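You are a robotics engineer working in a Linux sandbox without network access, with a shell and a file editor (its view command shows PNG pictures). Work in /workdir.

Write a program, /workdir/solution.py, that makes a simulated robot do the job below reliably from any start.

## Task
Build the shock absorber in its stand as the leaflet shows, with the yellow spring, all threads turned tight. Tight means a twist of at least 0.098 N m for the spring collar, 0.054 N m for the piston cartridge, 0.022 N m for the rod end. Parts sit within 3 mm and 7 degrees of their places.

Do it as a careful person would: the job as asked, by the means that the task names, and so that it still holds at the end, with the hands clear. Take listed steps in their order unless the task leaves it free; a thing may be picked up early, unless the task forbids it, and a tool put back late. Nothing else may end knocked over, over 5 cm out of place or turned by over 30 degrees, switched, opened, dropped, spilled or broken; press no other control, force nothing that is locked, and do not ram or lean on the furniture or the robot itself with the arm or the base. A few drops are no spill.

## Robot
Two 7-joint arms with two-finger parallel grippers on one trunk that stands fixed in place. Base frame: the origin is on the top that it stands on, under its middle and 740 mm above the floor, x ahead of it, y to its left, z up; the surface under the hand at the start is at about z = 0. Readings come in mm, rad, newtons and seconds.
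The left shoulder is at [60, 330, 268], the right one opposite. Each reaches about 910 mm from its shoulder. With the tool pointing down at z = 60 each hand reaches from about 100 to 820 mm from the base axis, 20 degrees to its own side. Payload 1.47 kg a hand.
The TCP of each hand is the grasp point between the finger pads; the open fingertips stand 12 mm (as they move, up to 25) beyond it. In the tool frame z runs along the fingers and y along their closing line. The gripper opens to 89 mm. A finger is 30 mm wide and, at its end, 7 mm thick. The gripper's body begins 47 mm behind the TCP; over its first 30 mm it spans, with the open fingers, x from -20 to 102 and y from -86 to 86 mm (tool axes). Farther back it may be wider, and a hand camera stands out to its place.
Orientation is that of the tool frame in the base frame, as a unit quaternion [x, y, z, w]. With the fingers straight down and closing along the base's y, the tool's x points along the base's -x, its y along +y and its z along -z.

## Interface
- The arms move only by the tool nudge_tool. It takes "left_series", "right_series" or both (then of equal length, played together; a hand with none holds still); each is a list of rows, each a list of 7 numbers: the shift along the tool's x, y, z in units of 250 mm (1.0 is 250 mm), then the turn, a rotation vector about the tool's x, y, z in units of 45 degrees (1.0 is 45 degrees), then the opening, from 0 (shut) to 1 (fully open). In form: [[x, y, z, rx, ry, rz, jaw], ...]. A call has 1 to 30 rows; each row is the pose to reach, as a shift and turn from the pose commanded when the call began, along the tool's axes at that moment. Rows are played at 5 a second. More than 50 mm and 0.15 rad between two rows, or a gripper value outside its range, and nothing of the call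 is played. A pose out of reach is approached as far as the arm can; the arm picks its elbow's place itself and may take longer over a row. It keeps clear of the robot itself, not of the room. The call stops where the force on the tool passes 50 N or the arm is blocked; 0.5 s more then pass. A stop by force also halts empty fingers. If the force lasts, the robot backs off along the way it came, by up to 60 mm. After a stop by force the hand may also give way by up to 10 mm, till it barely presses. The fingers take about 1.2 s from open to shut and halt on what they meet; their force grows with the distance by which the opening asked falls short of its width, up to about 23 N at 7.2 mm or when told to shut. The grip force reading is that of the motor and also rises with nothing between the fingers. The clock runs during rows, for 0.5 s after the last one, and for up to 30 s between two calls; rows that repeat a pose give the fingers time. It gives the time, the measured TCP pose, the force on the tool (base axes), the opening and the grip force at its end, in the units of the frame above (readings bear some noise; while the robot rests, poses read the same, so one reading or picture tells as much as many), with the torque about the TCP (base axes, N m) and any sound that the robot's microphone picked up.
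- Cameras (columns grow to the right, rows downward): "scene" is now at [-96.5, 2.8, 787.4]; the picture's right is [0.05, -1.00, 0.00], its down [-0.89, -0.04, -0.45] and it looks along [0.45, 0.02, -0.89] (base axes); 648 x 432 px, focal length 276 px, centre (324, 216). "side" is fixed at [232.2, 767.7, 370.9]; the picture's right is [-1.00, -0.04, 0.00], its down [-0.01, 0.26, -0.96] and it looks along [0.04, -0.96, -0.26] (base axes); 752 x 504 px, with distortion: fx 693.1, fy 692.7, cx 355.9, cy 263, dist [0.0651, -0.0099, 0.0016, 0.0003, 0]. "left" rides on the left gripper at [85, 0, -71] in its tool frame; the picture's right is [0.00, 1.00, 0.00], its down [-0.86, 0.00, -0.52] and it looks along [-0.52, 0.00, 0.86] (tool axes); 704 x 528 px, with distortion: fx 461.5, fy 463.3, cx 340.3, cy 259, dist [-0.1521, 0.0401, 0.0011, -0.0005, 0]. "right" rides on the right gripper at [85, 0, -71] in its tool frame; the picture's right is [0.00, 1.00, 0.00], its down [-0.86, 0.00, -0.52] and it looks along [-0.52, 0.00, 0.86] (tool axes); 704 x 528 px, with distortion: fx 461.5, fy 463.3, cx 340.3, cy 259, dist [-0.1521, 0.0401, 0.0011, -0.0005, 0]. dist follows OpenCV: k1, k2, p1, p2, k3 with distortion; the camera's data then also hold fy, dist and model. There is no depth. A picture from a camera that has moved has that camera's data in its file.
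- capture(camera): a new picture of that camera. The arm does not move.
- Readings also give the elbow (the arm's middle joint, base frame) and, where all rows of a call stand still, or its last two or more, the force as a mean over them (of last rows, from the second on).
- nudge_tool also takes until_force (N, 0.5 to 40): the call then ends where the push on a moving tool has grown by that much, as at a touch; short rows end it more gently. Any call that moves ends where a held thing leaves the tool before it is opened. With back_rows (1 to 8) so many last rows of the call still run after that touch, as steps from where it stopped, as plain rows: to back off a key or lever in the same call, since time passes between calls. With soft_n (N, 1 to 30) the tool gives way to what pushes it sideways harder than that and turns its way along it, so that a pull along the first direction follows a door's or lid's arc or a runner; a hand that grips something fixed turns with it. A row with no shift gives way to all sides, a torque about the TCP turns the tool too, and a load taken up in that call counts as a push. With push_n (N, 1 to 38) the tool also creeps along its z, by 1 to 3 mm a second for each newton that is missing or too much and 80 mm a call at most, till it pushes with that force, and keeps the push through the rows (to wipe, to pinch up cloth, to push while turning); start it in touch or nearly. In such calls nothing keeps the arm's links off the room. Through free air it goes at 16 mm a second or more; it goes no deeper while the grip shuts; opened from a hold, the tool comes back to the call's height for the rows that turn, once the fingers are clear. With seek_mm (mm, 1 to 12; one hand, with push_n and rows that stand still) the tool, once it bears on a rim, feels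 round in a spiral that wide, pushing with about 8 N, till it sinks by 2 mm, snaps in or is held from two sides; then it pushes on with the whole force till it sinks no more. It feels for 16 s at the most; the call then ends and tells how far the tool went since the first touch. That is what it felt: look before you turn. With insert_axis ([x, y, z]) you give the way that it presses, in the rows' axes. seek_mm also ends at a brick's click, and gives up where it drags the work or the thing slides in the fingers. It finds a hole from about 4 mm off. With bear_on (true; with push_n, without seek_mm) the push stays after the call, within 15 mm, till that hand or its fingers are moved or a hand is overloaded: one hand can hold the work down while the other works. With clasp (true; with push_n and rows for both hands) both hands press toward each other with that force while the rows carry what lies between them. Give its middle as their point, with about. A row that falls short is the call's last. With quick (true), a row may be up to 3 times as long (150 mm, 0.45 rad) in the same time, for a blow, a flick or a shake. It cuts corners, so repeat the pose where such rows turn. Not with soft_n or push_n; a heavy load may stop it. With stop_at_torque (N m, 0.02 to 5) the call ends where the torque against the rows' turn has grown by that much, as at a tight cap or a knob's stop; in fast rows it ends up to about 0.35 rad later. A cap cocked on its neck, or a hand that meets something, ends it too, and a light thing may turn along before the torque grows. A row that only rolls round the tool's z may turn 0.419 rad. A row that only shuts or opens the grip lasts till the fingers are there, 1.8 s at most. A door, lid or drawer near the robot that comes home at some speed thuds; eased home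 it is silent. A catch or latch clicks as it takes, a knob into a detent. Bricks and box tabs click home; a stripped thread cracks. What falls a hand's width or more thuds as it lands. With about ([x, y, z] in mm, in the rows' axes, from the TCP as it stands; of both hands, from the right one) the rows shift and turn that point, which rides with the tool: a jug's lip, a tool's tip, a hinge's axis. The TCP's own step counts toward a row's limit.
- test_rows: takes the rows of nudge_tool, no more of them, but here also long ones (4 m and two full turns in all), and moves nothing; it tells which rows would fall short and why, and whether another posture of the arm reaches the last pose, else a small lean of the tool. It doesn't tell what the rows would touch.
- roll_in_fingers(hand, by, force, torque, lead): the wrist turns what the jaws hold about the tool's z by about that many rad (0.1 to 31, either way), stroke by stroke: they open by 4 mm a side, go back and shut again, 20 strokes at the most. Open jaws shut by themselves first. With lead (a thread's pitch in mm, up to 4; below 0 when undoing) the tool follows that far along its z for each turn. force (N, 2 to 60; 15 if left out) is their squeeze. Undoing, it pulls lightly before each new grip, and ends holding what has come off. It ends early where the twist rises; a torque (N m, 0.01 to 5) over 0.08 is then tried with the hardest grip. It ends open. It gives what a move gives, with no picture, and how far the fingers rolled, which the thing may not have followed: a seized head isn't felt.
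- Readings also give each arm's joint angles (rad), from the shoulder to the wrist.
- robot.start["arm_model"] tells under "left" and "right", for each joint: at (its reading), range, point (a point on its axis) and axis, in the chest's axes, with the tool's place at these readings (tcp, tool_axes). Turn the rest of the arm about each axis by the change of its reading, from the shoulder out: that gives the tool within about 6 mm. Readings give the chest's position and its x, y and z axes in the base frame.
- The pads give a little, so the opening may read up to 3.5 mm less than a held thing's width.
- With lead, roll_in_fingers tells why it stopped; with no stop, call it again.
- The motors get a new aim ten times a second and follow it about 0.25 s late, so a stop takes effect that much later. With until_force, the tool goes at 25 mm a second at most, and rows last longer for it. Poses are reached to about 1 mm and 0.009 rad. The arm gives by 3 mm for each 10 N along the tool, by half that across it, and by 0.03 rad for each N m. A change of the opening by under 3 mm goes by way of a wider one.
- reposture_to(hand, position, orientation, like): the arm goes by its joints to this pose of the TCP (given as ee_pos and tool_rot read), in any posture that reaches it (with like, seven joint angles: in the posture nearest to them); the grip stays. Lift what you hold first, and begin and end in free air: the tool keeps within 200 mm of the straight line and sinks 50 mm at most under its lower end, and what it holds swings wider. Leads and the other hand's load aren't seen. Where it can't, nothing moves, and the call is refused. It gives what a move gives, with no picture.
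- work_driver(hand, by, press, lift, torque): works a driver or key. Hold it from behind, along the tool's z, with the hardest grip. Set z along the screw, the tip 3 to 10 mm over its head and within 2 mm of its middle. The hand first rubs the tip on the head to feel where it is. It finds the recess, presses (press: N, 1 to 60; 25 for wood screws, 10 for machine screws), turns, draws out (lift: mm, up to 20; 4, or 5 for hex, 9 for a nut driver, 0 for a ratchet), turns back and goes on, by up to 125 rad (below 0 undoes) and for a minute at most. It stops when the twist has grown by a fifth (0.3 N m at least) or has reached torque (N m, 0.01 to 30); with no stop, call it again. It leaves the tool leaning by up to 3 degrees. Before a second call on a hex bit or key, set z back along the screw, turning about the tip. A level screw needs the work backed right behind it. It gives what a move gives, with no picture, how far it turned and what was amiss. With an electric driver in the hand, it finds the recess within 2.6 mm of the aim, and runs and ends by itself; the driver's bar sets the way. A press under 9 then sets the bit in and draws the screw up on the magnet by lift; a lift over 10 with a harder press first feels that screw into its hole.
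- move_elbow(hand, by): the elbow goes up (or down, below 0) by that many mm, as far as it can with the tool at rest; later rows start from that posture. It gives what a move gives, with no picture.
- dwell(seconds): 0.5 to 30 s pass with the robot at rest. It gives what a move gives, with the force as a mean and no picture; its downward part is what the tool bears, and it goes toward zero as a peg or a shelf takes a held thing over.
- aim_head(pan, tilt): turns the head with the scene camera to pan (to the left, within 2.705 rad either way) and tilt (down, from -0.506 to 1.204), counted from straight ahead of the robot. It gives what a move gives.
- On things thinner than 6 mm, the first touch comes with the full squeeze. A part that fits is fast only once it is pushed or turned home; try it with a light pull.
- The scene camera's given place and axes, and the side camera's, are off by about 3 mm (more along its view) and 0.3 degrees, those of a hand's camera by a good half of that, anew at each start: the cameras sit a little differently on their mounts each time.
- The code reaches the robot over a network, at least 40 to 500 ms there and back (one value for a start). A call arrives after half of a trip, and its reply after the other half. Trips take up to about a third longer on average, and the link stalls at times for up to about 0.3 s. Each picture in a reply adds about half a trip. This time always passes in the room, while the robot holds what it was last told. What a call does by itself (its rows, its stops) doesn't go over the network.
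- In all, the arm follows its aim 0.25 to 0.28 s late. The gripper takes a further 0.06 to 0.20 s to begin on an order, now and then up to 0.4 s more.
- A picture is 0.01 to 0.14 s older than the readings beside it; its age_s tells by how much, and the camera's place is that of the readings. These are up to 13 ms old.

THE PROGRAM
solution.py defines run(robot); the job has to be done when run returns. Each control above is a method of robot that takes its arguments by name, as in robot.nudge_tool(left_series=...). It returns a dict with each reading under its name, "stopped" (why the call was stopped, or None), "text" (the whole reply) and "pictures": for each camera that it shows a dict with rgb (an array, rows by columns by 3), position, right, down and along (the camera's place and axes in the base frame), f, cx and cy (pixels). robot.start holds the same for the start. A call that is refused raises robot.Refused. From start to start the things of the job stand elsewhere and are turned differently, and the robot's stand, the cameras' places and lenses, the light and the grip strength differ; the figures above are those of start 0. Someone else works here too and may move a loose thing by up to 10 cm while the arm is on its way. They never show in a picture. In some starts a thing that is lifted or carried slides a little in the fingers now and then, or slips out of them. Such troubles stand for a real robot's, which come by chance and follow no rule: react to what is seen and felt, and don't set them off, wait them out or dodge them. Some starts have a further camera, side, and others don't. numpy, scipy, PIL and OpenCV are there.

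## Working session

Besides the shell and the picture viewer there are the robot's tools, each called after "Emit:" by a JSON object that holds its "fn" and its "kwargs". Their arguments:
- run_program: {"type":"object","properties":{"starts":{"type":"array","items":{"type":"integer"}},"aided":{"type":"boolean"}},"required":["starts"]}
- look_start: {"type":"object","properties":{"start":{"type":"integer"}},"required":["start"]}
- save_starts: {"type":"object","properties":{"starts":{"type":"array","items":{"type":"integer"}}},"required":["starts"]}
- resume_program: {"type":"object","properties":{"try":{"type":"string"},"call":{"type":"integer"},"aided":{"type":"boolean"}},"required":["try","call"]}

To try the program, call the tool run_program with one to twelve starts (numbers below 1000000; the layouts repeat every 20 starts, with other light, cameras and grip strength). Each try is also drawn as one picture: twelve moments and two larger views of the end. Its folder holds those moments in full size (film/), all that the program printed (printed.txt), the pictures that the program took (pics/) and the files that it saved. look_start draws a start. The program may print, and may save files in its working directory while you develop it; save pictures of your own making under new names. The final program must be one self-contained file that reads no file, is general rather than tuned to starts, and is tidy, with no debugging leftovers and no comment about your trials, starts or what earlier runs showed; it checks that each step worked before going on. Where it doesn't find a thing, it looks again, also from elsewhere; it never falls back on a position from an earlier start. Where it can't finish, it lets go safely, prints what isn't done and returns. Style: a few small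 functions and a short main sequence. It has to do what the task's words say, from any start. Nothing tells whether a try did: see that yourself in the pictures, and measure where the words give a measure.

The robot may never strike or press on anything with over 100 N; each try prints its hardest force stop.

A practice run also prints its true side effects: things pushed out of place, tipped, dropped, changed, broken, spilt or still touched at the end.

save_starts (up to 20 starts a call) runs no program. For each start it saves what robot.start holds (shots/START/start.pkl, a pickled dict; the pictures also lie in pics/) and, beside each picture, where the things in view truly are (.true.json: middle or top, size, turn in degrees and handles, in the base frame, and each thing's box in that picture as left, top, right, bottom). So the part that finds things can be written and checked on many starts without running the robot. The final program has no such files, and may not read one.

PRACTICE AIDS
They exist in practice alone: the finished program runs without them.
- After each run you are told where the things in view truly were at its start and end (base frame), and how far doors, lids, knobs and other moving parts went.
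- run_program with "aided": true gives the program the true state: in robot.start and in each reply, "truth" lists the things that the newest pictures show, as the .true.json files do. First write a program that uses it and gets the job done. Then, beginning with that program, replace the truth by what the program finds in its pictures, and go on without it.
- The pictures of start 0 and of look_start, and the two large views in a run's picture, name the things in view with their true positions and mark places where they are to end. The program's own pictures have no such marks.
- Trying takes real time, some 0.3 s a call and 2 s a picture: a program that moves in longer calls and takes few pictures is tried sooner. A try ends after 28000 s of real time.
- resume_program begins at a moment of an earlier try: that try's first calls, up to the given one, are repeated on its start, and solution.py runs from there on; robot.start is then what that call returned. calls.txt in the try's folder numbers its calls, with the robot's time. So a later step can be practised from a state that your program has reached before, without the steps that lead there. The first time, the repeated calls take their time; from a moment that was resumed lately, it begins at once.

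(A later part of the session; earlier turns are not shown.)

```bash
cd /workdir; ls; wc -l src/*.py; cat build.sh; cat src/h_build.py
```

```text
__pycache__
build.sh
dev
pics
runs
shots
solution.py
src
start0
  109 src/a_geometry.py
  213 src/b_arm.py
  191 src/c_view.py
  103 src/d_fit.py
   89 src/d_parts.py
  245 src/e_cell.py
  187 src/f_find.py
  222 src/g_handle.py
  195 src/h_build.py
   17 src/i_main.py
 1571 total
#!/bin/bash
# build.sh [experiment.py]: without argument the final program
cd /workdir
if [ -z "$1" ]; then cat src/*.py | grep -v '# DEV$' > solution.py; else cat src/*.py dev/state.py dev/harness.py "$1" > solution.py; fi
python -m py_compile solution.py && wc -l solution.py


# ---------------------------------------------------------------- building a part in

PIVOT = shift(0, 0, 20)
SLOT_PLAY = 3.5


def measure_axis(cell, views):
    """Finds how the shock absorber, which rocks a little in its stand, leans."""
    firm = [part for part in cell.built if not isinstance(part, Spring)]
    if firm:
        shape = Shape([piece._replace(frame=part.place @ piece.frame) for part in firm for piece in part.pieces])
        others, pivot = cell.fixtures() + cell.things(but=firm), cell.stand @ PIVOT
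        trials = [fit(shape, pivot @ turn("x", tilt) @ inv(PIVOT), views, pivot, [0.6, 0.6, 0.3, 1.5, 1.5, 0], others) for tilt in (-3.5, 0, 3.5)]
        cell.axis, share = max(trials, key=lambda trial: trial[1])
        print("axis", [round(t[1], 2) for t in trials], (inv(cell.stand) @ cell.axis @ [0, 0, 20, 1])[:3], (inv(cell.stand) @ cell.axis @ [0, 0, cell.mouth, 1])[:3])  # DEV
        for part in cell.built:
            part.pose = cell.axis @ part.place


def over_stand(cell, arm):
    """Carries the part to just above the stand; gives the turn about the stand's axis at which it is held there."""
    part, grasp = arm.load, inv(arm.hold)
    low = cell.stand @ shift(0, 0, cell.lowest(part, grasp, arm.width))
    wished = turn("z", -15 * arm.sign)[:3, 0]
    options = []
    for degrees in ANY_SPIN if cell.built else (0, 180):
        spin, askew = turn("z", degrees), not part.round and degrees % 180 > 0
        options.append((angle(-(low @ spin @ grasp)[:3, 0], wished) / 60 + 10 * askew, spin))
    solids = cell.fixtures() + cell.things(but=[part, *cell.built])
    spin, = cheapest(options, lambda spin: effort(arm, low @ spin @ grasp, arm.width, solids), "no way to the stand")
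    cell.tried.append(low @ spin @ grasp)
    overhang = max(0, -apply(grasp, gripper_points(round(arm.width)))[:, 2].min())
    arm.go(cell.axis @ shift(0, 0, cell.mouth + overhang + 12) @ spin @ grasp)
    arm.slide(arm.aim)
    return spin


def line_up(cell, arm):
    """Measures the held part and the shock absorber below it with both hands' cameras."""
    part, observer = arm.load, cell.other(arm)
    foot = apply(part.pose, part.cloud[part.cloud[:, 2] < 12][::2])
    below = apply(cell.axis, grid([0], [0], part.pose[2, 3] - np.arange(12, 42, 3)))
    observer.grip(FULL_OPENING)
    views = cell.watch(observer, np.vstack([foot, below]), (20, 35), [part, *cell.built], [cell.capture(arm)])
    observer.park()
    measure_hold(arm, views)
    measure_axis(cell, views)


def enter(cell, arm, spin):
    """Lowers the held part gently over the top of the shock absorber; gives the height of its foot if it went on."""
    def tool(foot):
        return cell.axis @ shift(0, 0, foot) @ spin @ inv(arm.hold)

    def height():
        return (inv(cell.axis) @ part.pose)[2, 3]

    part = arm.load
    above, inside = part.gate + 2.5, max(part.gate - 6, part.seat + part.play - 1)
    arm.slide(tool(height()), step=3, until_force=3)
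    if arm.slide(tool(above), step=3, until_force=3):
        for _ in range(3):
            arm.settle(tool(above))
            state(arm, 'above'); print((inv(cell.axis) @ part.pose)[:3, 3])  # DEV
            arm.slide(shift((inside - above) * cell.axis[:3, 2]) @ arm.aim, step=1, until_force=3)
            state(arm, 'entered'); print((inv(cell.axis) @ part.pose)[:3, 3])  # DEV
            if height() < inside + 2.3:
                return height()
            arm.slide(tool(above), step=3)
    arm.slide(shift(12 * cell.axis[:3, 2]) @ arm.aim)
    return None


def put(cell, arm):
    """Threads the held part onto the shock absorber."""
    part, spin = arm.load, over_stand(cell, arm)
    for _ in range(5):
        line_up(cell, arm)
        part.height = enter(cell, arm, spin)
        if part.height is not None:
            part.spin = np.degrees(np.arctan2(spin[1, 0], spin[0, 0]))
            return
    raise Trouble(f"the {part.name} does not go on")


def set_upright(cell, arm, aside=0.0):
    """Brings the shock absorber upright by the part on it that the hand holds."""
    tool = cell.stand @ shift(0, aside, 0) @ arm.load.place @ inv(arm.hold)
    arm.slide(tool, step=2, until_force=5)
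    arm.settle(tool)
    cell.axis = cell.stand
    state(arm, 'upright')  # DEV


def press_home(cell, arm):
    """Lowers the held part on the shock absorber till it bears on something, or the hand can go no lower."""
    part = arm.load
    lowest = cell.lowest(part, inv(arm.hold), arm.width)
    for height, step, force in [(lowest + 3, 2.5, 4), (lowest - 3, 0.7, 3)]:
        if height < part.height:
            arm.slide(shift(0, 0, height - part.height) @ arm.aim, step=step, until_force=force)
            part.height = part.pose[2, 3]
        state(arm, 'low'); print((inv(cell.stand) @ part.pose)[:3, 3], lowest)  # DEV


def screw(cell, arm):
    """Turns the held part down its thread, till the twist has twice risen well beyond what it needs."""
    part, arm.load = arm.load, None
    stops = []
    while len(stops) < 6 and not part.tight:
        stop = cell.call("roll_in_fingers", hand=arm.side, by=31.0, force=15, torque=2 * part.torque + 0.01, lead=1.0)["stopped"]
        state(arm, 'rolled'); print(brief(cell.reply))  # DEV
        arm.aim, arm.opening = arm.pose, float(arm.read("grip_width"))
        if stop and "twist" not in stop:
            raise Trouble(f"turning the {part.name} ended: {stop}")
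        stops.append(bool(stop))
        part.tight = sum(stops[-2:]) == 2
        arm.settle(shift(*cell.stand[:2, 3], part.seat + 0.5 + arm.hold[2, 3]) @ DOWN, 0.8)


def inspect(cell, part):
    """Looks whether the part is on the shock absorber, and how high."""
    part.height, part.pose = None, cell.axis @ shift(0, 0, part.height or part.gate)
    views = close_views(cell, apply(cell.axis @ shift(0, 0, part.seat), part.cloud), (20, 35), but=[part, *cell.built])
    part.pose = None
    measure_axis(cell, views)
    others, finds = cell.fixtures() + cell.things(), []
    for height, spin in grid(np.arange(part.seat, part.gate + 4, 6), [0] if part.round or not cell.built else [0, 45, 90, 135]):
        pose = cell.axis @ shift(0, 0, height) @ turn("z", spin)
        slack = [0.7, 0.7, 2, 1, 1, 15 * (not part.round)] if cell.built else [0.6, 0.6, 2, 3, 2, 0]
        finds.append(fit(part, pose, views, pose, slack, others))
    pose, share = max(finds, key=lambda find: find[1])
    place = inv(cell.axis) @ pose
    print("inspect", part.name, len(views), [(round(s, 2), round((inv(cell.axis) @ p)[2, 3], 1)) for p, s in sorted(finds, key=lambda f: -f[1])[:4]], place[:3, 3], true(cell, part))  # DEV
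    if share > 0.35:
        part.pose, part.height, part.spin = pose, place[2, 3], np.degrees(np.arctan2(place[1, 0], place[0, 0]))
    if part.done:
        part.height = part.seat
    else:
        part.tight = False


def advance(cell, part, attempt):
    """Brings the part onto the shock absorber, or takes hold of it there, and gets it as far home as that hold allows."""
    if part.height is None:
        locate(cell, part, enough=min(0.95 + 0.1 * attempt, 1.25))
        arm = pick(cell, part)
        put(cell, arm)
    else:
        arm, grasp = approach(cell, part)
        close_on(arm, part, grasp)
    set_upright(cell, arm)
    press_home(cell, arm)
    if part.torque and in_line(inv(arm.hold), 1.2) and part.height < part.seat + part.play + 1.5:
        screw(cell, arm)
    let_go(arm)


def build_in(cell, part):
    """Works on the part till it is seen to be home."""
    cell.tried.clear()
    for attempt in range(8):
        print("=====", part.name, cell.robot.n - 1, cell.reply["clock"])  # DEV
        try:
            advance(cell, part, attempt)
        except Trouble as trouble:
            print(f"Trying again: {trouble}.")
            clear_hands(cell)
        if part.height is not None or part.pose is None:
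            inspect(cell, part)
        if part.done:
            return
    raise Trouble(f"the {part.name} could not be built in")


def straighten(cell):
    """Tightening turns and tips the shock absorber within its play in the stand; this sets it straight again."""
    top, aside = cell.parts[-1], 0.0
    for back in (SLOT_PLAY, 0, 0, 0, 0):
        print("===== straighten", cell.robot.n - 1, cell.reply["clock"], top.spin, aside)  # DEV
        cell.tried.clear()
        arm, grasp = approach(cell, top)
        close_on(arm, top, grasp)
        top.spin += back
        set_upright(cell, arm, aside)
        let_go(arm)
        inspect(cell, top)
        if not top.done:
            build_in(cell, top)
        tipped = (inv(cell.stand) @ top.pose)[1, 3]
        if abs(tipped) < 2:
            return
        aside -= 0.6 * np.sign(tipped)
```

```bash
cd /workdir; cat src/i_main.py; cat dev/x_full.py
```

```text
# ---------------------------------------------------------------- the job

def run(robot):
    cell = Cell(robot)
    try:
        find_parts(cell, get_ready(cell))
        for part in cell.parts:
            build_in(cell, part)
        straighten(cell)
    except Trouble as trouble:
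        print(f"Stopped: {trouble}.")
    finally:
        clear_hands(cell)
    missing = [part.name for part in cell.parts if not part.done]
    print(f"Not done: {', '.join(missing)}." if missing else "The shock absorber is built.")
_run = run
def run(robot):
    import resource
    robot = Recorder(robot)
    try: _run(robot)
    except Exception: print(_tb.format_exc()); raise
    u = resource.getrusage(0)
    say(open('out.txt').read().splitlines()[-1], sum('Trying again' in l for l in open('out.txt')), 'retries', u.ru_maxrss // 1024, 'MB', round(u.ru_utime), 's')
```

```bash
cd /workdir; cat src/a_geometry.py src/b_arm.py
```

```text
"""Builds the shock absorber in its stand as the leaflet shows.

Lengths are in mm. A pose is a 4 x 4 matrix in the base frame. A part's own z axis points from its foot,
which is its origin, to the end that is up in the finished shock absorber.
"""
from collections import namedtuple
from contextlib import suppress
from functools import cached_property, lru_cache, reduce
from itertools import combinations, islice, product

import cv2
import numpy as np
from scipy.ndimage import gaussian_filter1d
from scipy.optimize import least_squares
from scipy.spatial.transform import Rotation


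class Trouble(Exception):
    """A step did not work out; it may be tried again."""


class NoWay(Trouble):
    """An arm can't get to where it was sent."""


# ---------------------------------------------------------------- geometry

def shift(*xyz):
    pose = np.eye(4)
    pose[:3, 3] = xyz if len(xyz) == 3 else np.hstack(xyz)
    return pose


def turn(axes, *degrees):
    """Turns about the moving axes, e.g. turn("zy", 90, 10)."""
    pose = np.eye(4)
    pose[:3, :3] = Rotation.from_euler(axes.upper(), np.squeeze(degrees), degrees=True).as_matrix()
    return pose


def swing(rotvec):
    pose = np.eye(4)
    pose[:3, :3] = Rotation.from_rotvec(rotvec).as_matrix()
    return pose


def along(origin, axis):
    """The pose at origin whose z lies along axis, with the least turn from upright."""
    x, y, z = axis / np.linalg.norm(axis)
    bearing = np.degrees(np.arctan2(y, x))
    return shift(origin) @ turn("zyz", bearing, np.degrees(np.arccos(np.clip(z, -1, 1))), -bearing)


def apply(pose, points):
    return np.asarray(points, float) @ pose[:3, :3].T + pose[:3, 3]


def carry(poses, points):
    """The points as each of the poses places them."""
    return points @ poses[:, :3, :3].transpose(0, 2, 1) + poses[:, None, :3, 3]


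def angle(a, b):
    return np.degrees(np.arctan2(np.linalg.norm(np.cross(a, b), axis=-1), (a * b).sum(-1)))


def grid(*ranges):
    return np.stack(np.meshgrid(*ranges, indexing="ij"), -1).reshape(-1, len(ranges)).astype(float)


def coordinates(pose, points):
    """The x, y and z of the points as the pose places them."""
    return (pose[:3, :3].copy() @ points.reshape(-1, 3).T + pose[:3, 3:]).reshape(3, *points.shape[:-1])


def outside(*overs):
    """The distance from a solid, from how far points lie beyond each pair of its faces."""
    return np.sqrt(sum(np.maximum(over, 0) ** 2 for over in overs)) + np.minimum(reduce(np.maximum, overs), 0)


def box(pose, low, high):
    """A solid, as a function that gives the distance of points from it."""
    back, half = inv(pose @ shift(np.add(low, high) / 2)), np.subtract(high, low) / 2
    return lambda points: outside(*[np.abs(values) - size for values, size in zip(coordinates(back, points), half)])


def cylinder(pose, radius, low, high, bore=0.0):
    back = inv(pose @ shift(0, 0, (low + high) / 2))

    def distance(points):
        x, y, z = coordinates(back, points)
        reach = np.sqrt(x * x + y * y)
        return outside(np.maximum(reach - radius, bore - reach) if bore else reach - radius, np.abs(z) - (high - low) / 2)
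    return distance


def ball(centre, radius):
    return lambda points: np.sqrt(sum((points[..., k] - centre[k]) ** 2 for k in range(3))) - radius


def gap(solids, points, radii=0.0):
    """The least distance of the points (the last axis but one) from the solids."""
    return reduce(np.minimum, [(solid(points) - radii).min(-1) for solid in solids], np.full(points.shape[:-2], np.inf)[()])


inv = np.linalg.inv
UP = np.array([0.0, 0.0, 1.0])
DOWN = turn("y", 180)


# ---------------------------------------------------------------- the arms

FULL_OPENING = 89.0
BACK = shift(0, 0, -60)
CAMERA_MOUNT = shift(85.3, 0, -70.7) @ turn("yz", -31.1, 90)


def fingertip(opening):
    """How far the fingertips stand beyond the TCP."""
    return np.interp(opening, [0, 13, 24, 31, 45, 62, 89], [24.2, 25.0, 25.1, 24.7, 23.5, 20.7, 12.0])


def gripper_boxes(opening):
    """The gripper as boxes in the tool frame; the two pads come first."""
    y, z = opening / 2, fingertip(opening)
    finger = [((-15, y, z - 39), (15, y + 7, z)), ((-10, y + 7, z - 39), (10, y + 13, z - 9)),
              ((-15, y - 3, z - 70), (15, y + 21, z - 36)), ((-7, 30, -90), (7, 53 + 0.39 * opening, z - 55))]
    boxes = []
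    for (x0, y0, z0), (x1, y1, z1) in finger:
        boxes += [((x0, y0, z0), (x1, y1, z1)), ((x0, -y1, z0), (x1, -y0, z1))]
    return boxes + [((-24, -52, -100), (33, 52, -47)), ((-38, -52, -185), (38, 52, -100)),
                    ((-57, -25, -120), (-24, 25, -80)), ((76, -15, -100), (112, 15, -64)), ((38, -6, -128), (80, 6, -88))]


@lru_cache(None)
def gripper_points(opening):
    """Points on the edges and faces of the gripper, in the tool frame."""
    points = []
    for index, (low, high) in enumerate(gripper_boxes(opening)):
        step = 6 if index < 4 else 16
        cloud = grid(*[np.linspace(a, b, int(np.ceil((b - a) / step)) + 1) for a, b in zip(low, high)])
        points.append(cloud[(np.isclose(cloud, low) | np.isclose(cloud, high)).any(1)])
    return np.vstack(points)


class Arm:
    """One arm: its readings, its kinematics and its plain moves."""

    def __init__(self, cell, side):
        self.cell, self.side = cell, side
        self.sign = 1 if side == "left" else -1
        model = cell.robot.start["arm_model"][side]
        chest = np.array(cell.reply["chest position"])
        self.zero, self.limits = np.array(model["at"]), np.array(model["range"])
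        self.axes, self.pivots = np.array(model["axis"]), np.array(model["point"]) + chest
        self.home = shift(np.array(model["tcp"]) + chest)
        self.home[:3, :3] = np.array(model["tool_axes"]).T
        self.aim = self.pose
        self.opening = min(self.read("grip_width"), FULL_OPENING)
        self.mount, self.mat = CAMERA_MOUNT, None
        self.load = self.hold = self.width = None
        self.rest = shift(340, self.sign * 380, 400) @ turn("z", self.sign * 90) @ DOWN

    def read(self, name):
        return np.array(self.cell.reply[f"{self.side}_{name}"], float)[()]

    @property
    def pose(self):
        return shift(self.read("ee_pos")) @ swing(Rotation.from_quat(self.read("tool_rot")).as_rotvec())

    @property
    def joints(self):
        return self.read("joint angles")

    def chain(self, joints):
        """For each row of joint angles: the joints' places, their axes and the tool's pose."""
        rot, pos = np.tile(np.eye(3), (len(joints), 1, 1)), np.zeros((len(joints), 3))
        pivots, axes = [], []
        for change, axis, pivot in zip((joints - self.zero).T, self.axes, self.pivots):
            pivots.append(rot @ pivot + pos)
            axes.append(rot @ axis)
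            rot = rot @ Rotation.from_rotvec(change[:, None] * axis).as_matrix()
            pos = pivots[-1] - rot @ pivot
        moved = np.tile(np.eye(4), (len(joints), 1, 1))
        moved[:, :3, :3], moved[:, :3, 3] = rot, pos
        return np.stack(pivots, 1), np.stack(axes, 1), moved @ self.home

    def links(self, joints):
        """Balls that cover the links from the upper arm to the wrist: centres and radii."""
        p, _, _ = self.chain(joints)
        spots = [(1, 2, 0.5, 65), (1, 2, 1, 75), (3, 4, 0, 90), (3, 4, 0.3, 75), (3, 4, 0.55, 55),
                 (3, 4, 0.8, 60), (3, 4, 1, 70), (4, 6, 0.6, 50)]
        return np.stack([p[:, a] + t * (p[:, b] - p[:, a]) for a, b, t, _ in spots], 1), np.array([s[3] for s in spots])

    def strain(self, joints):
        """How awkward postures are, and the slope of that: elbow out of its plane, joints near their ends."""
        weights = np.array([0, 0, 1.0, 0, 0.05, 0, 0.03])
        over = joints - np.clip(joints, self.limits[:, 0] + 0.3, self.limits[:, 1] - 0.3)
        return (weights * joints ** 2 + 12 * over ** 2).sum(-1), 2 * (weights * joints + 12 * over)

    def refine(self, poses, joints, ease=0.25, rounds=40):
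        """Joint angles near the given ones that reach the poses, and whether they do."""
        for count in range(rounds):
            pivots, axes, tool = self.chain(joints)
            twist = Rotation.from_matrix(poses[:, :3, :3] @ tool[:, :3, :3].transpose(0, 2, 1)).as_rotvec()
            miss = np.hstack([(poses - tool)[:, :3, 3] / 300, twist])
            jac = np.concatenate([np.cross(axes, tool[:, None, :3, 3] - pivots) / 300, axes], 2)
            relax = -np.clip(ease * self.strain(joints)[1], -0.15, 0.15) * (count < rounds - 6)
            rest = miss - np.einsum("nj,njk->nk", relax, jac)
            step = relax + (jac @ np.linalg.solve(jac.transpose(0, 2, 1) @ jac + 2e-3 * np.eye(6), rest[..., None]))[..., 0]
            step /= np.maximum(1, np.abs(step).max(1, keepdims=True) / 0.5)
            joints = np.clip(joints + step, self.limits[:, 0] + 0.03, self.limits[:, 1] - 0.03)
        return joints, np.linalg.norm(miss, axis=1) < 0.004

    def postures(self, poses):
        """The easiest posture for each pose, and its strain (infinite out of reach, or close across the robot's chest)."""
        poses = np.reshape(poses, (-1, 4, 4))
        wrist = (poses @ [0, 0, -245, 1])[:, :3] - self.pivots[0]
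        seeds = np.tile([0, -0.3, 0, 2.3, 0, 1.1, 0], (3, len(poses), 1))
        seeds[:, :, 0] = -self.sign * np.arctan2(wrist[:, 1], wrist[:, 0])
        seeds[:, :, 6] = [[-2], [0], [2]]
        joints, reached = self.refine(np.tile(poses, (3, 1, 1)), seeds.reshape(-1, 7))
        x, y, _ = self.chain(joints)[0][:, 4].T
        reached &= (x > 145) | (self.sign * y > -5)
        strain = np.where(reached, self.strain(joints)[0], np.inf).reshape(3, -1)
        best = strain.argmin(0)
        return joints.reshape(3, -1, 7)[best, np.arange(len(poses))], strain.min(0)

    def slide(self, pose, step=45.0, **options):
        """Moves the tool along a straight line; tells whether it got to the end without a stop."""
        change = inv(self.aim) @ pose
        way, twist = change[:3, 3], Rotation.from_matrix(change[:3, :3]).as_rotvec()
        count = int(np.clip(max(np.linalg.norm(way) / step, np.linalg.norm(twist) / 0.14) + 0.999, 1, 29))
        rows = [[*(way * k / count / 250), *(twist * k / count / (np.pi / 4)), float(self.opening / FULL_OPENING)]
                for k in [*range(1, count + 1), count]]
        reply = self.cell.call("nudge_tool", **{self.side + "_series": np.array(rows).tolist()}, **options)
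        free = not reply["stopped"] and np.linalg.norm((self.pose - pose)[:3, 3]) < 6
        self.aim = pose if free and "push_n" not in options else self.pose
        return free

    def settle(self, pose, within=0.6):
        """Corrects the aim till the measured place, across the tool, is that near to the pose."""
        for _ in range(5):
            miss = (pose - self.pose)[:3, 3]
            deep = miss @ pose[:3, 2]
            if np.linalg.norm(miss - deep * pose[:3, 2]) < within and abs(deep) < 2 * within:
                return
            self.slide(shift(0.6 * miss) @ self.aim, until_force=8)

    def grip(self, opening):
        """Sets the fingers; gives the width that they reach."""
        self.opening = min(opening, FULL_OPENING)
        self.slide(self.aim)
        return float(self.read("grip_width"))

    def solids(self):
        """The room that the arm and its hand take up."""
        centres, radii = self.links(self.joints[None])
        return list(map(ball, centres[0], radii)) + [box(self.pose, *corners) for corners in gripper_boxes(self.opening)]

    def room(self, joints, solids):
        """How far the arm, the hand and its load (or the room to shut in) stay from each solid in these postures."""
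        points = gripper_points(round(self.opening))[::2]
        if self.load:
            points = np.vstack([points, apply(self.hold, self.load.cloud)])
        elif self.opening == FULL_OPENING:
            points = np.vstack([points, grid([-15, 15], range(-40, 41, 8), [13])])
        points, links = carry(self.chain(joints)[2], points), self.links(joints)
        rooms = [np.minimum(gap([solid], points), gap([solid], *links) - 10) for solid in solids]
        return np.array([*rooms, gap(self.cell.shoulders, points)])

    def stations(self, pose):
        """Poses and postures: here, drawn back, raised, at rest; then the same, in reverse order, for the given pose."""
        def chain_from(end, joints):
            poses = np.array([end, end @ BACK, shift(0, 0, max(30, 260 - end[2, 3])) @ end])
            eased, reached = self.refine(poses, np.tile(joints, (3, 1)))
            resting = np.append(rest[:6], joints[6])
            return [(end, joints), *zip(poses[1:][reached[1:]], eased[1:][reached[1:]]), (self.chain(resting[None])[2][0], resting)]

        (rest, goal), strain = self.postures([self.rest, pose])
        if np.isinf(strain[1]):
            raise NoWay(f"the {self.side} arm does not reach there")
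        return chain_from(self.pose, self.joints) + chain_from(pose, goal)[::-1]

    def routes(self, pose):
        """The ways to the pose that keep clear of everything, as lists of stations, the widest and shortest first."""
        @lru_cache(None)
        def least_room(a, b):
            count = int(np.abs(joints[b] - joints[a])[:6].max() / 0.04 + abs(joints[b, 6] - joints[a, 6]) / 0.2) + 4
            return self.room(np.linspace(joints[a], joints[b], count), solids).min(1)

        stations, solids = self.stations(pose), self.cell.solids(self)
        joints, last = np.array([posture for _, posture in stations]), len(stations) - 1
        rooms = self.room(joints, solids) - 3
        for margin, count in product((22, 10), range(last)):
            needed = np.clip(rooms, [-np.inf, *[8] * (last - 1), 0], margin)
            for way in combinations(range(1, last), count):
                if all((least_room(a, b) > needed[:, [a, b]].min(1)).all() for a, b in zip((0, *way), (*way, last))):
                    yield [stations[k] for k in (*way, last)]

    def swing_to(self, pose, joints):
        """Goes there by the joints; tells whether the robot did so."""
        with suppress(NoWay):
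            self.cell.call("reposture_to", hand=self.side, position=pose[:3, 3].tolist(), like=joints.tolist(),
                           orientation=Rotation.from_matrix(pose[:3, :3]).as_quat().tolist())
        arrived = np.linalg.norm((self.pose - pose)[:3, 3]) < 8 and np.abs(self.pose - pose)[:3, :3].max() < 0.05
        self.aim = pose if arrived else self.pose
        return arrived

    def go(self, pose):
        """Takes the tool to the pose through free air."""
        for attempt in range(4):
            route = next(islice(self.routes(pose), 2 * attempt, None), None)
            if route is None:
                break
            if all(self.swing_to(*station) for station in route):
                return
        raise NoWay(f"the {self.side} arm found no way to its place")

    def park(self):
        if np.abs(self.aim - self.rest).max() > 0.1:
            self.go(self.rest)
```

```bash
cd /workdir; cat src/d_parts.py src/e_cell.py
```

```text
# ---------------------------------------------------------------- the parts

Grasp = namedtuple("Grasp", "tool width cost")
ANY_SPIN = range(0, 360, 15)


def surface(pieces):
    return np.vstack([apply(piece.frame, circle(piece.radius, z)[0][::3]) for piece in pieces
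                      for z in np.linspace(piece.low, piece.high, int((piece.high - piece.low) / 8) + 2)])


class Part(Shape):
    """A part of the shock absorber; its pose is None while it is not known.

    bands: where along its axis the fingers may take it. gate: the height of its foot where it meets a close fit.
    seat: that height once it is built in. play: how far above its seat its thread begins. torque: what that needs.
    """

    def __init__(self, name, colour, pieces, bands, gate, seat, play=0.0, torque=0.0, painted=slice(None)):
        super().__init__(pieces)
        self.name, self.colour, self.bands = name, colour, bands
        self.gate, self.seat, self.play, self.torque = gate, seat, play, torque
        self.round = all(np.allclose(piece.frame, np.eye(4)) for piece in pieces)
        self.pose = self.height = None
        self.spin, self.tight = 0.0, False
        self.cloud, self.paint = surface(pieces), surface(pieces[painted])
        self.length = self.cloud[:, 2].max()

    @property
    def place(self):
        """Its pose on the shock absorber's axis."""
        return shift(0, 0, self.height) @ turn("z", self.spin)

    @property
    def done(self):
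        return self.height is not None and abs(self.height - self.seat) < (1.5 * self.tight if self.torque else 2.5)

    def solids(self, pose=None):
        return super().solids(self.pose if pose is None else pose)

    @cached_property
    def grasps(self):
        """The ways to hold it: the tool's pose in the part's frame, the width held and how poor the hold is."""
        grasps = []
        for low, high, width, spins in self.bands:
            band = grid([0], [0], np.linspace(low, high, 30))
            hand = [box(np.eye(4), *corners) for corners in gripper_boxes(width + 1.5)]
            for pitch, x, z in grid(range(-165, 181, 15), [0, -6, 6, -11, 11], [8, 14, 18.5, 20.7, 22.4, 23.7]):
                tool = shift(0, 0, (low + high) / 2) @ turn("y", pitch) @ DOWN @ shift(-x, 0, -z)
                on_pad = apply(inv(tool), band)
                held = (high - low) * np.mean((np.abs(on_pad[:, 0]) < 14.5) & (np.abs(on_pad[:, 2] - 5.3) < 19.3))
                cost = max(8 - held, 0) / 3 + abs(x) / 10 + abs(z - 14) / 25 + max(z - 22.4, 0) / 2
                tools = [turn("z", spin) @ tool for spin in spins]
                if held > 2.6 and gap(hand, apply(inv(tools[0]), self.cloud)) > 0:
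                    grasps.append([Grasp(tool, width, cost) for tool in tools])
        return grasps


class Spring(Part):
    """Its outline is that of its coils with the gaps between them filled in."""

    def contour(self, eye):
        points, tangents = super().contour(eye)
        side_shows = ((eye - points) * points)[:, :2].sum(1) > 0
        end_shows = (eye - points)[:, 2] * (points[:, 2] - self.length / 2) > 0
        keep = (side_shows != end_shows) | (tangents[:, 2] != 0)
        return points[keep], tangents[keep]

    def slopes(self, view, pose):
        return image_slopes(0.5 * np.nan_to_num(view.colour(self.colour)))


def make_parts():
    crosswise = turn("y", 90)
    return [
        Part("shock body", "red", [Piece(6, -3.35, 3.35, 0, shift(0, 0, 6.6) @ crosswise), Piece(11.7, 15.5, 25.6), Piece(9.1, 25.6, 76, 7.9)],
             [(15.5, 25.6, 23.4, ANY_SPIN), (56, 76, 18.2, ANY_SPIN)], gate=32, seat=13, painted=slice(2)),
        Part("spring collar", "blue", [Piece(14.2, 0.15, 7.85, 9.9)], [(0.5, 7.5, 28.2, ANY_SPIN)], gate=89, seat=39, play=3, torque=0.098),
        Part("piston cartridge", "gold", [Piece(7.45, 0.6, 3.5), Piece(1.9, 3.5, 12), Piece(7.4, 12, 15.9), Piece(9.9, 15.9, 27.9), Piece(1.9, 27.9, 66.6)],
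             [(16.5, 27.5, 19.8, ANY_SPIN)], gate=89, seat=73, play=3, torque=0.054, painted=slice(3, 4)),
        Part("bump stop", "pale", [Piece(6.9, 0.4, 9.6, 2.25)], [(0.5, 9.5, 13.8, ANY_SPIN)], gate=140, seat=101),
        Spring("yellow spring", "yellow", [Piece(12.55, 1, 77)], [(52, 78, 26, ANY_SPIN), (0, 26, 26, ANY_SPIN)], gate=101, seat=47),
        Part("spring cup", "dark", [Piece(10.75, 0.8, 4.7, 2.3), Piece(13.9, 4.7, 10.6, 2.3)],
             [(4.7, 10.6, 27.8, ANY_SPIN), (0.8, 4.7, 21.5, ANY_SPIN)], gate=140, seat=121),
        Part("rod end", "dark", [Piece(5.3, 0.3, 12.1, 2.5), Piece(7.25, -3.45, 3.45, 2.9, shift(0, 0, 18.1) @ crosswise)],
             [(14, 22, 14.5, [0, 180]), (1, 11, 10.6, [90, 270]), (1, 11, 10.6, [0, 180])], gate=140, seat=132, play=5, torque=0.022),
    ]


# ---------------------------------------------------------------- the work place

WALL = -655.0
STAND_TOP = 31.5
STAND_PLACE = shift(-30, 0, 0)
LABEL = grid([-86], np.linspace(-42, 42, 7), [BOARD_TOP])
PEGS = [(-45, 110, 7.5, 23), (-45, -110, 12.5, 21), (40, -110, 10, 18), (40, -185, 14, 88), (35.5, 110, 2, 13), (35.5, 185, 2, 13)]


def viewpoint(target, distance, bearing, slope):
    """The tool pose from which the hand's camera looks at the target, that many degrees downward."""
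    tool = turn("zy", bearing, slope - 59) @ DOWN
    camera = tool @ CAMERA_MOUNT
    return shift(target - distance * camera[:3, 2] - camera[:3, 3]) @ tool


def upright(x, y, radius, height):
    return cylinder(shift(x, y, 0), radius, 0, height)


class Cell:
    """The robot, and what it knows of the things around it."""

    def __init__(self, robot):
        self.robot, self.reply = robot, robot.start
        self.arms = []
        self.arms += [Arm(self, "left"), Arm(self, "right")]
        self.parts = make_parts()
        self.board = self.stand = self.leaflet = self.axis = None
        self.tried = []
        self.shoulders = [solid for arm in self.arms for solid in
                          (upright(*arm.pivots[0, :2], 58, 330), upright(*arm.pivots[0, :2], 66, 25))]

    def call(self, name, **arguments):
        try:
            self.reply = {**self.reply, **getattr(self.robot, name)(**arguments)}
        except self.robot.Refused as refusal:
            raise NoWay(f"{name} was refused: {refusal}")
        for arm in self.arms:
            if arm.load:
                arm.load.pose = arm.pose @ arm.hold
                if arm.read("grip_width") < 2:
                    part, arm.load, arm.aim = arm.load, None, arm.pose
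                    part.pose = None
                    raise Trouble(f"the {part.name} slipped out of the fingers")
        return self.reply

    def other(self, arm):
        return self.arms[arm is self.arms[0]]

    def fixtures(self):
        """The solids that stay where they are; until they have been seen, all the room just above the top."""
        top, wall = (200, -590) if self.board is None else (0, self.board[1, 3] + WALL)
        pole = shift(-5, 0, 110) @ turn("y", -14)
        solids = [lambda points: np.minimum(points[..., 2] - top, points[..., 1] - wall),
                  upright(5, 0, 52, 40), box(np.eye(4), (-30, -28, 0), (35, 28, 112)), box(np.eye(4), (0, -28, 78), (78, 28, 112)),
                  cylinder(pole, 20, 0, 100), cylinder(pole, 45, 100, 700)]
        if self.board is not None:
            solids += [box(self.board, (-100, -240, 0), (100, 240, BOARD_TOP)),
                       box(self.stand, (-35, -45, 0), (35, 45, STAND_TOP)), box(self.stand, (-41, -51, 0), (41, 51, 16)),
                       box(self.leaflet @ turn("y", -np.degrees(LEAFLET_SLOPE)), (0, -212, -150), (330, 212, 0))]
            solids += [upright(*apply(self.board, (x, y, 0))[:2], radius, height) for x, y, radius, height in PEGS]
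        return solids

    def things(self, but=()):
        """The solids of the parts whose places are known."""
        return [solid for part in self.parts if part.pose is not None and part not in but for solid in part.solids()]

    def solids(self, arm, but=()):
        """All that the arm has to keep clear of."""
        return self.fixtures() + self.things([arm.load, *but]) + self.other(arm).solids()

    @property
    def built(self):
        return [part for part in self.parts if part.height is not None]

    @property
    def mouth(self):
        """The height of the top of what stands so far."""
        return max([STAND_TOP] + [part.height + part.pieces[-1].high for part in self.built])

    def lowest(self, part, tool, width):
        """How low the part's foot can be brought on the stand, with the hand at that pose in the part's frame."""
        tool = turn("z", np.degrees(np.arctan2(tool[0, 1], tool[1, 1]))) @ tool
        hand = [box(tool, *corners) for corners in gripper_boxes(width)]
        points = np.vstack([grid([-30, 0, 30], [-40, 0, 40], [STAND_TOP])] + [apply(other.place, other.cloud) for other in self.built if other is not part])
        heights = np.arange(part.seat + part.play, self.mouth + 3, 2)
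        blocked = gap(hand, points - heights[:, None, None] * UP) < 0.4
        return heights[blocked].max() + 2 if blocked.any() else heights[0]

    def capture(self, arm):
        return View(self.call("capture", camera=arm.side)["pictures"][arm.side], arm)

    def look(self, arm, target, distance, bearing, slope):
        """A view of the target from as near to the wished viewpoint as the arm can get, or None."""
        changes = grid([0, 50], [0, 20, -20, 40, -40], [0, -15, 15], [0, 0.2])
        changes = changes[np.argsort(np.abs(changes) @ [1 / 50, 1 / 25, 1 / 14, 6])]
        poses = [viewpoint(target + aside * distance * np.array([0.7, -0.7 * arm.sign, 0]), distance + farther,
                           bearing + swung, slope + steeper) for farther, swung, steeper, aside in changes]
        for chunk in np.array_split(np.array(poses), [1, 12]):
            joints, strain = arm.postures(chunk)
            for pose in chunk[(strain < 2) & (arm.room(joints, self.solids(arm)).min(0) > 25)]:
                with suppress(NoWay):
                    arm.go(pose)
                    arm.slide(pose)
                    return self.capture(arm)
        return None

    def watch(self, arm, points, slopes, but=(), given=()):
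        """Adds to the given views till three, from different sides, show as many of the points as can be."""
        options, points = grid([190, 250, 310], range(0, 360, 15), slopes), points[::len(points) // 50 + 1]
        poses = np.array([viewpoint(points.mean(0), *option) for option in options])
        cameras = poses @ arm.mount
        joints, strain = arm.postures(poses)
        sights = points[:, None] + np.geomspace(0.01, 0.9, 30)[:, None] * (cameras[:, None, None, :3, 3] - points[:, None])
        hidden = (gap(self.solids(arm, but), sights) < 0).mean(1)
        costs = strain + 5 * hidden + options[:, 0] / 100 + np.abs(joints - arm.joints).max(1) / 10
        costs[arm.room(joints, self.solids(arm)).min(0) < 18] = np.inf
        views = list(given)
        for _ in range(9):
            best = np.argmin(costs + sum(4 * ramp(angle(cameras[:, :3, 2], view.pose[:3, 2]), 60, 0) for view in views))
            if len(views) == 3 or np.isinf(costs[best]):
                break
            costs[best] = np.inf
            with suppress(NoWay):
                arm.go(poses[best])
                arm.slide(poses[best])
                views.append(self.capture(arm))
        return views


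def close_views(cell, points, slopes, but):
    """Views of the points from three sides, by the nearer hand or else by both."""
    views = []
    for arm in 2 * sorted(cell.arms, key=lambda arm: np.linalg.norm(arm.pose[:3, 3] - points[0])):
        if len(views) < 3:
            with suppress(NoWay):
                cell.other(arm).park()
            arm.grip(FULL_OPENING)
            views = cell.watch(arm, points, slopes, but, views)
    if len(views) < 2:
        raise NoWay("no hand can get near enough for a close look")
    return views


def find_fixtures(cell):
    """Finds the board and the leaflet with the head's camera."""
    for arm in cell.arms:
        arm.park()
    for pan, tilt in [(0, 1.1), (0.3, 1.0), (-0.3, 1.0), (0, 0.8)]:
        cell.call("aim_head", pan=pan, tilt=tilt)
        view = View(cell.call("capture", camera="scene")["pictures"]["scene"])
        board = find_board(view)
        leaflet = None if board is None else find_leaflet([view], board @ shift(200, 0, 0), (90, 200, 30))
        if leaflet is not None:
            cell.board, cell.stand, cell.leaflet = board, board @ STAND_PLACE, leaflet
            return
    raise Trouble("the board and the leaflet are not to be seen")


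def circle_label(cell, arm):
    """Views of the board's label from all round."""
    label = apply(cell.board, LABEL.mean(0))
    views = [cell.look(arm, label, 240, arm.sign * bearing, slope) for bearing, slope in [(-10, 55), (65, 62), (140, 75), (215, 72)]]
    return [view for view in views if view]


def sweep(cell, arm, wider=0):
    """Views of all that lies on the arm's side of the top, and in its middle."""
    x, y = cell.board[:2, 3]
    spots = [(0, 180, 260, 65), (-130, 20, 180, 78), (-130, 180, 110, 75), (70, 190, 30, 72), (70, 20, 5, 65)]
    if wider:
        spots += [(0, 60, 40, 50), (-60, 100, 200, 50), (-130, 180 + wider, 150, 60), (0, 180 + wider, 90, 60), (130, 180 + wider, 45, 60)]
    cell.other(arm).park()
    arm.grip(FULL_OPENING)
    views = [cell.look(arm, np.array([max(x + ahead, 130), y + arm.sign * aside, 0]), 350, arm.sign * bearing, slope)
             for ahead, aside, bearing, slope in spots]
    return [view for view in views if view]


def from_above(view, spot, half):
    """The board around the spot as it looks from straight above, at 4 pixels to the mm."""
    ticks = np.arange(-half, half, 0.25)
    return np.nan_to_num(view.sample(view.rgb[..., 1].copy(), spot + grid(ticks, ticks, [0]))).reshape(len(ticks), -1)


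def calibrate(cell, views):
    """Finds how the hands' cameras sit on their mounts, so that all views agree on the letters of the label."""
    spots, sightings = apply(cell.board, LABEL), []
    for index, spot in enumerate(spots):
        seeing = [view for view in views if view.sees(spot + grid([-9, 7], [-9, 9], [1]), cell.fixtures()).all()]
        seeing.sort(key=lambda view: np.linalg.norm(view.pose[:3, 3] - spot - [0, 0, 200]))
        for view in seeing:
            match = cv2.matchTemplate(from_above(view, spot, 15), from_above(seeing[0], spot, 7), cv2.TM_CCOEFF_NORMED)
            _, likeness, _, (y, x) = cv2.minMaxLoc(cv2.resize(match, None, fx=5, fy=5, interpolation=cv2.INTER_CUBIC))
            if likeness > 0.8:
                sightings.append((view, index, view.project(spot + [(x - 2) / 20 - 8, (y - 2) / 20 - 8, 0])))

    def misses(values):
        for arm, error in zip(cell.arms, values[:12].reshape(2, 6)):
            arm.mount = CAMERA_MOUNT @ shift(error[:3]) @ swing(error[3:] / 250)
        places = spots + np.c_[values[12:].reshape(-1, 2), np.zeros(len(spots))]
        return np.hstack([view.project(places[index]) - pixel for view, index, pixel in sightings] + [np.tile([0.15, 0.15, 0.05, 0.2, 0.2, 0.2], 2) * values[:12], 0.01 * values[12:]])

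    values = np.zeros(12 + 2 * len(spots))
    for loss in ("soft_l1", "cauchy"):
        values = least_squares(misses, values, loss=loss, f_scale=0.5).x
    misses(values)
    return len(sightings)


class StandTop(Shape):
    """The edges of the stand's top and of the recess in it."""

    def contour(self, eye):
        sides = [line((x * 35, -38, STAND_TOP), (x * 35, 38, STAND_TOP)) for x in (-1, 1)]
        ends = [line((-28, y * 45, STAND_TOP), (28, y * 45, STAND_TOP)) for y in (-1, 1)]
        return joined([(points[::3], tangents[::3]) for points, tangents in sides + ends] + [circle(12.5, STAND_TOP)])


def mat_colour(cell, views):
    spots = apply(cell.board, grid(np.linspace(-70, 80, 12), np.r_[-220:-70:15, 80:230:15], [BOARD_TOP]))
    return np.nanmedian(np.vstack([view.sample(view.rgb, spots)[view.sample(view.fingers, spots) == 0] for view in views]), axis=0)


def get_ready(cell):
    """Finds the fixtures, calibrates the hands' cameras and gives views of the whole work place."""
    find_fixtures(cell)
    views = []
    for arm in cell.arms:
        views += circle_label(cell, arm) + sweep(cell, arm)
        arm.park()
    for spread in (6, 3):
        cell.stand, share = fit(StandTop([]), cell.stand, views, cell.stand, [spread, spread, 0, 0, 0, 1.5])
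        cell.board = cell.stand @ inv(STAND_PLACE)
        if spread > 3:
            calibrate(cell, views)
    cell.axis = cell.stand
    leaflet = find_leaflet(views, cell.leaflet, (20, 20, 3))
    cell.leaflet = cell.leaflet if leaflet is None else leaflet
    for arm in cell.arms:
        arm.mat = mat_colour(cell, [view for view in views if view.arm is arm])
    return views
```

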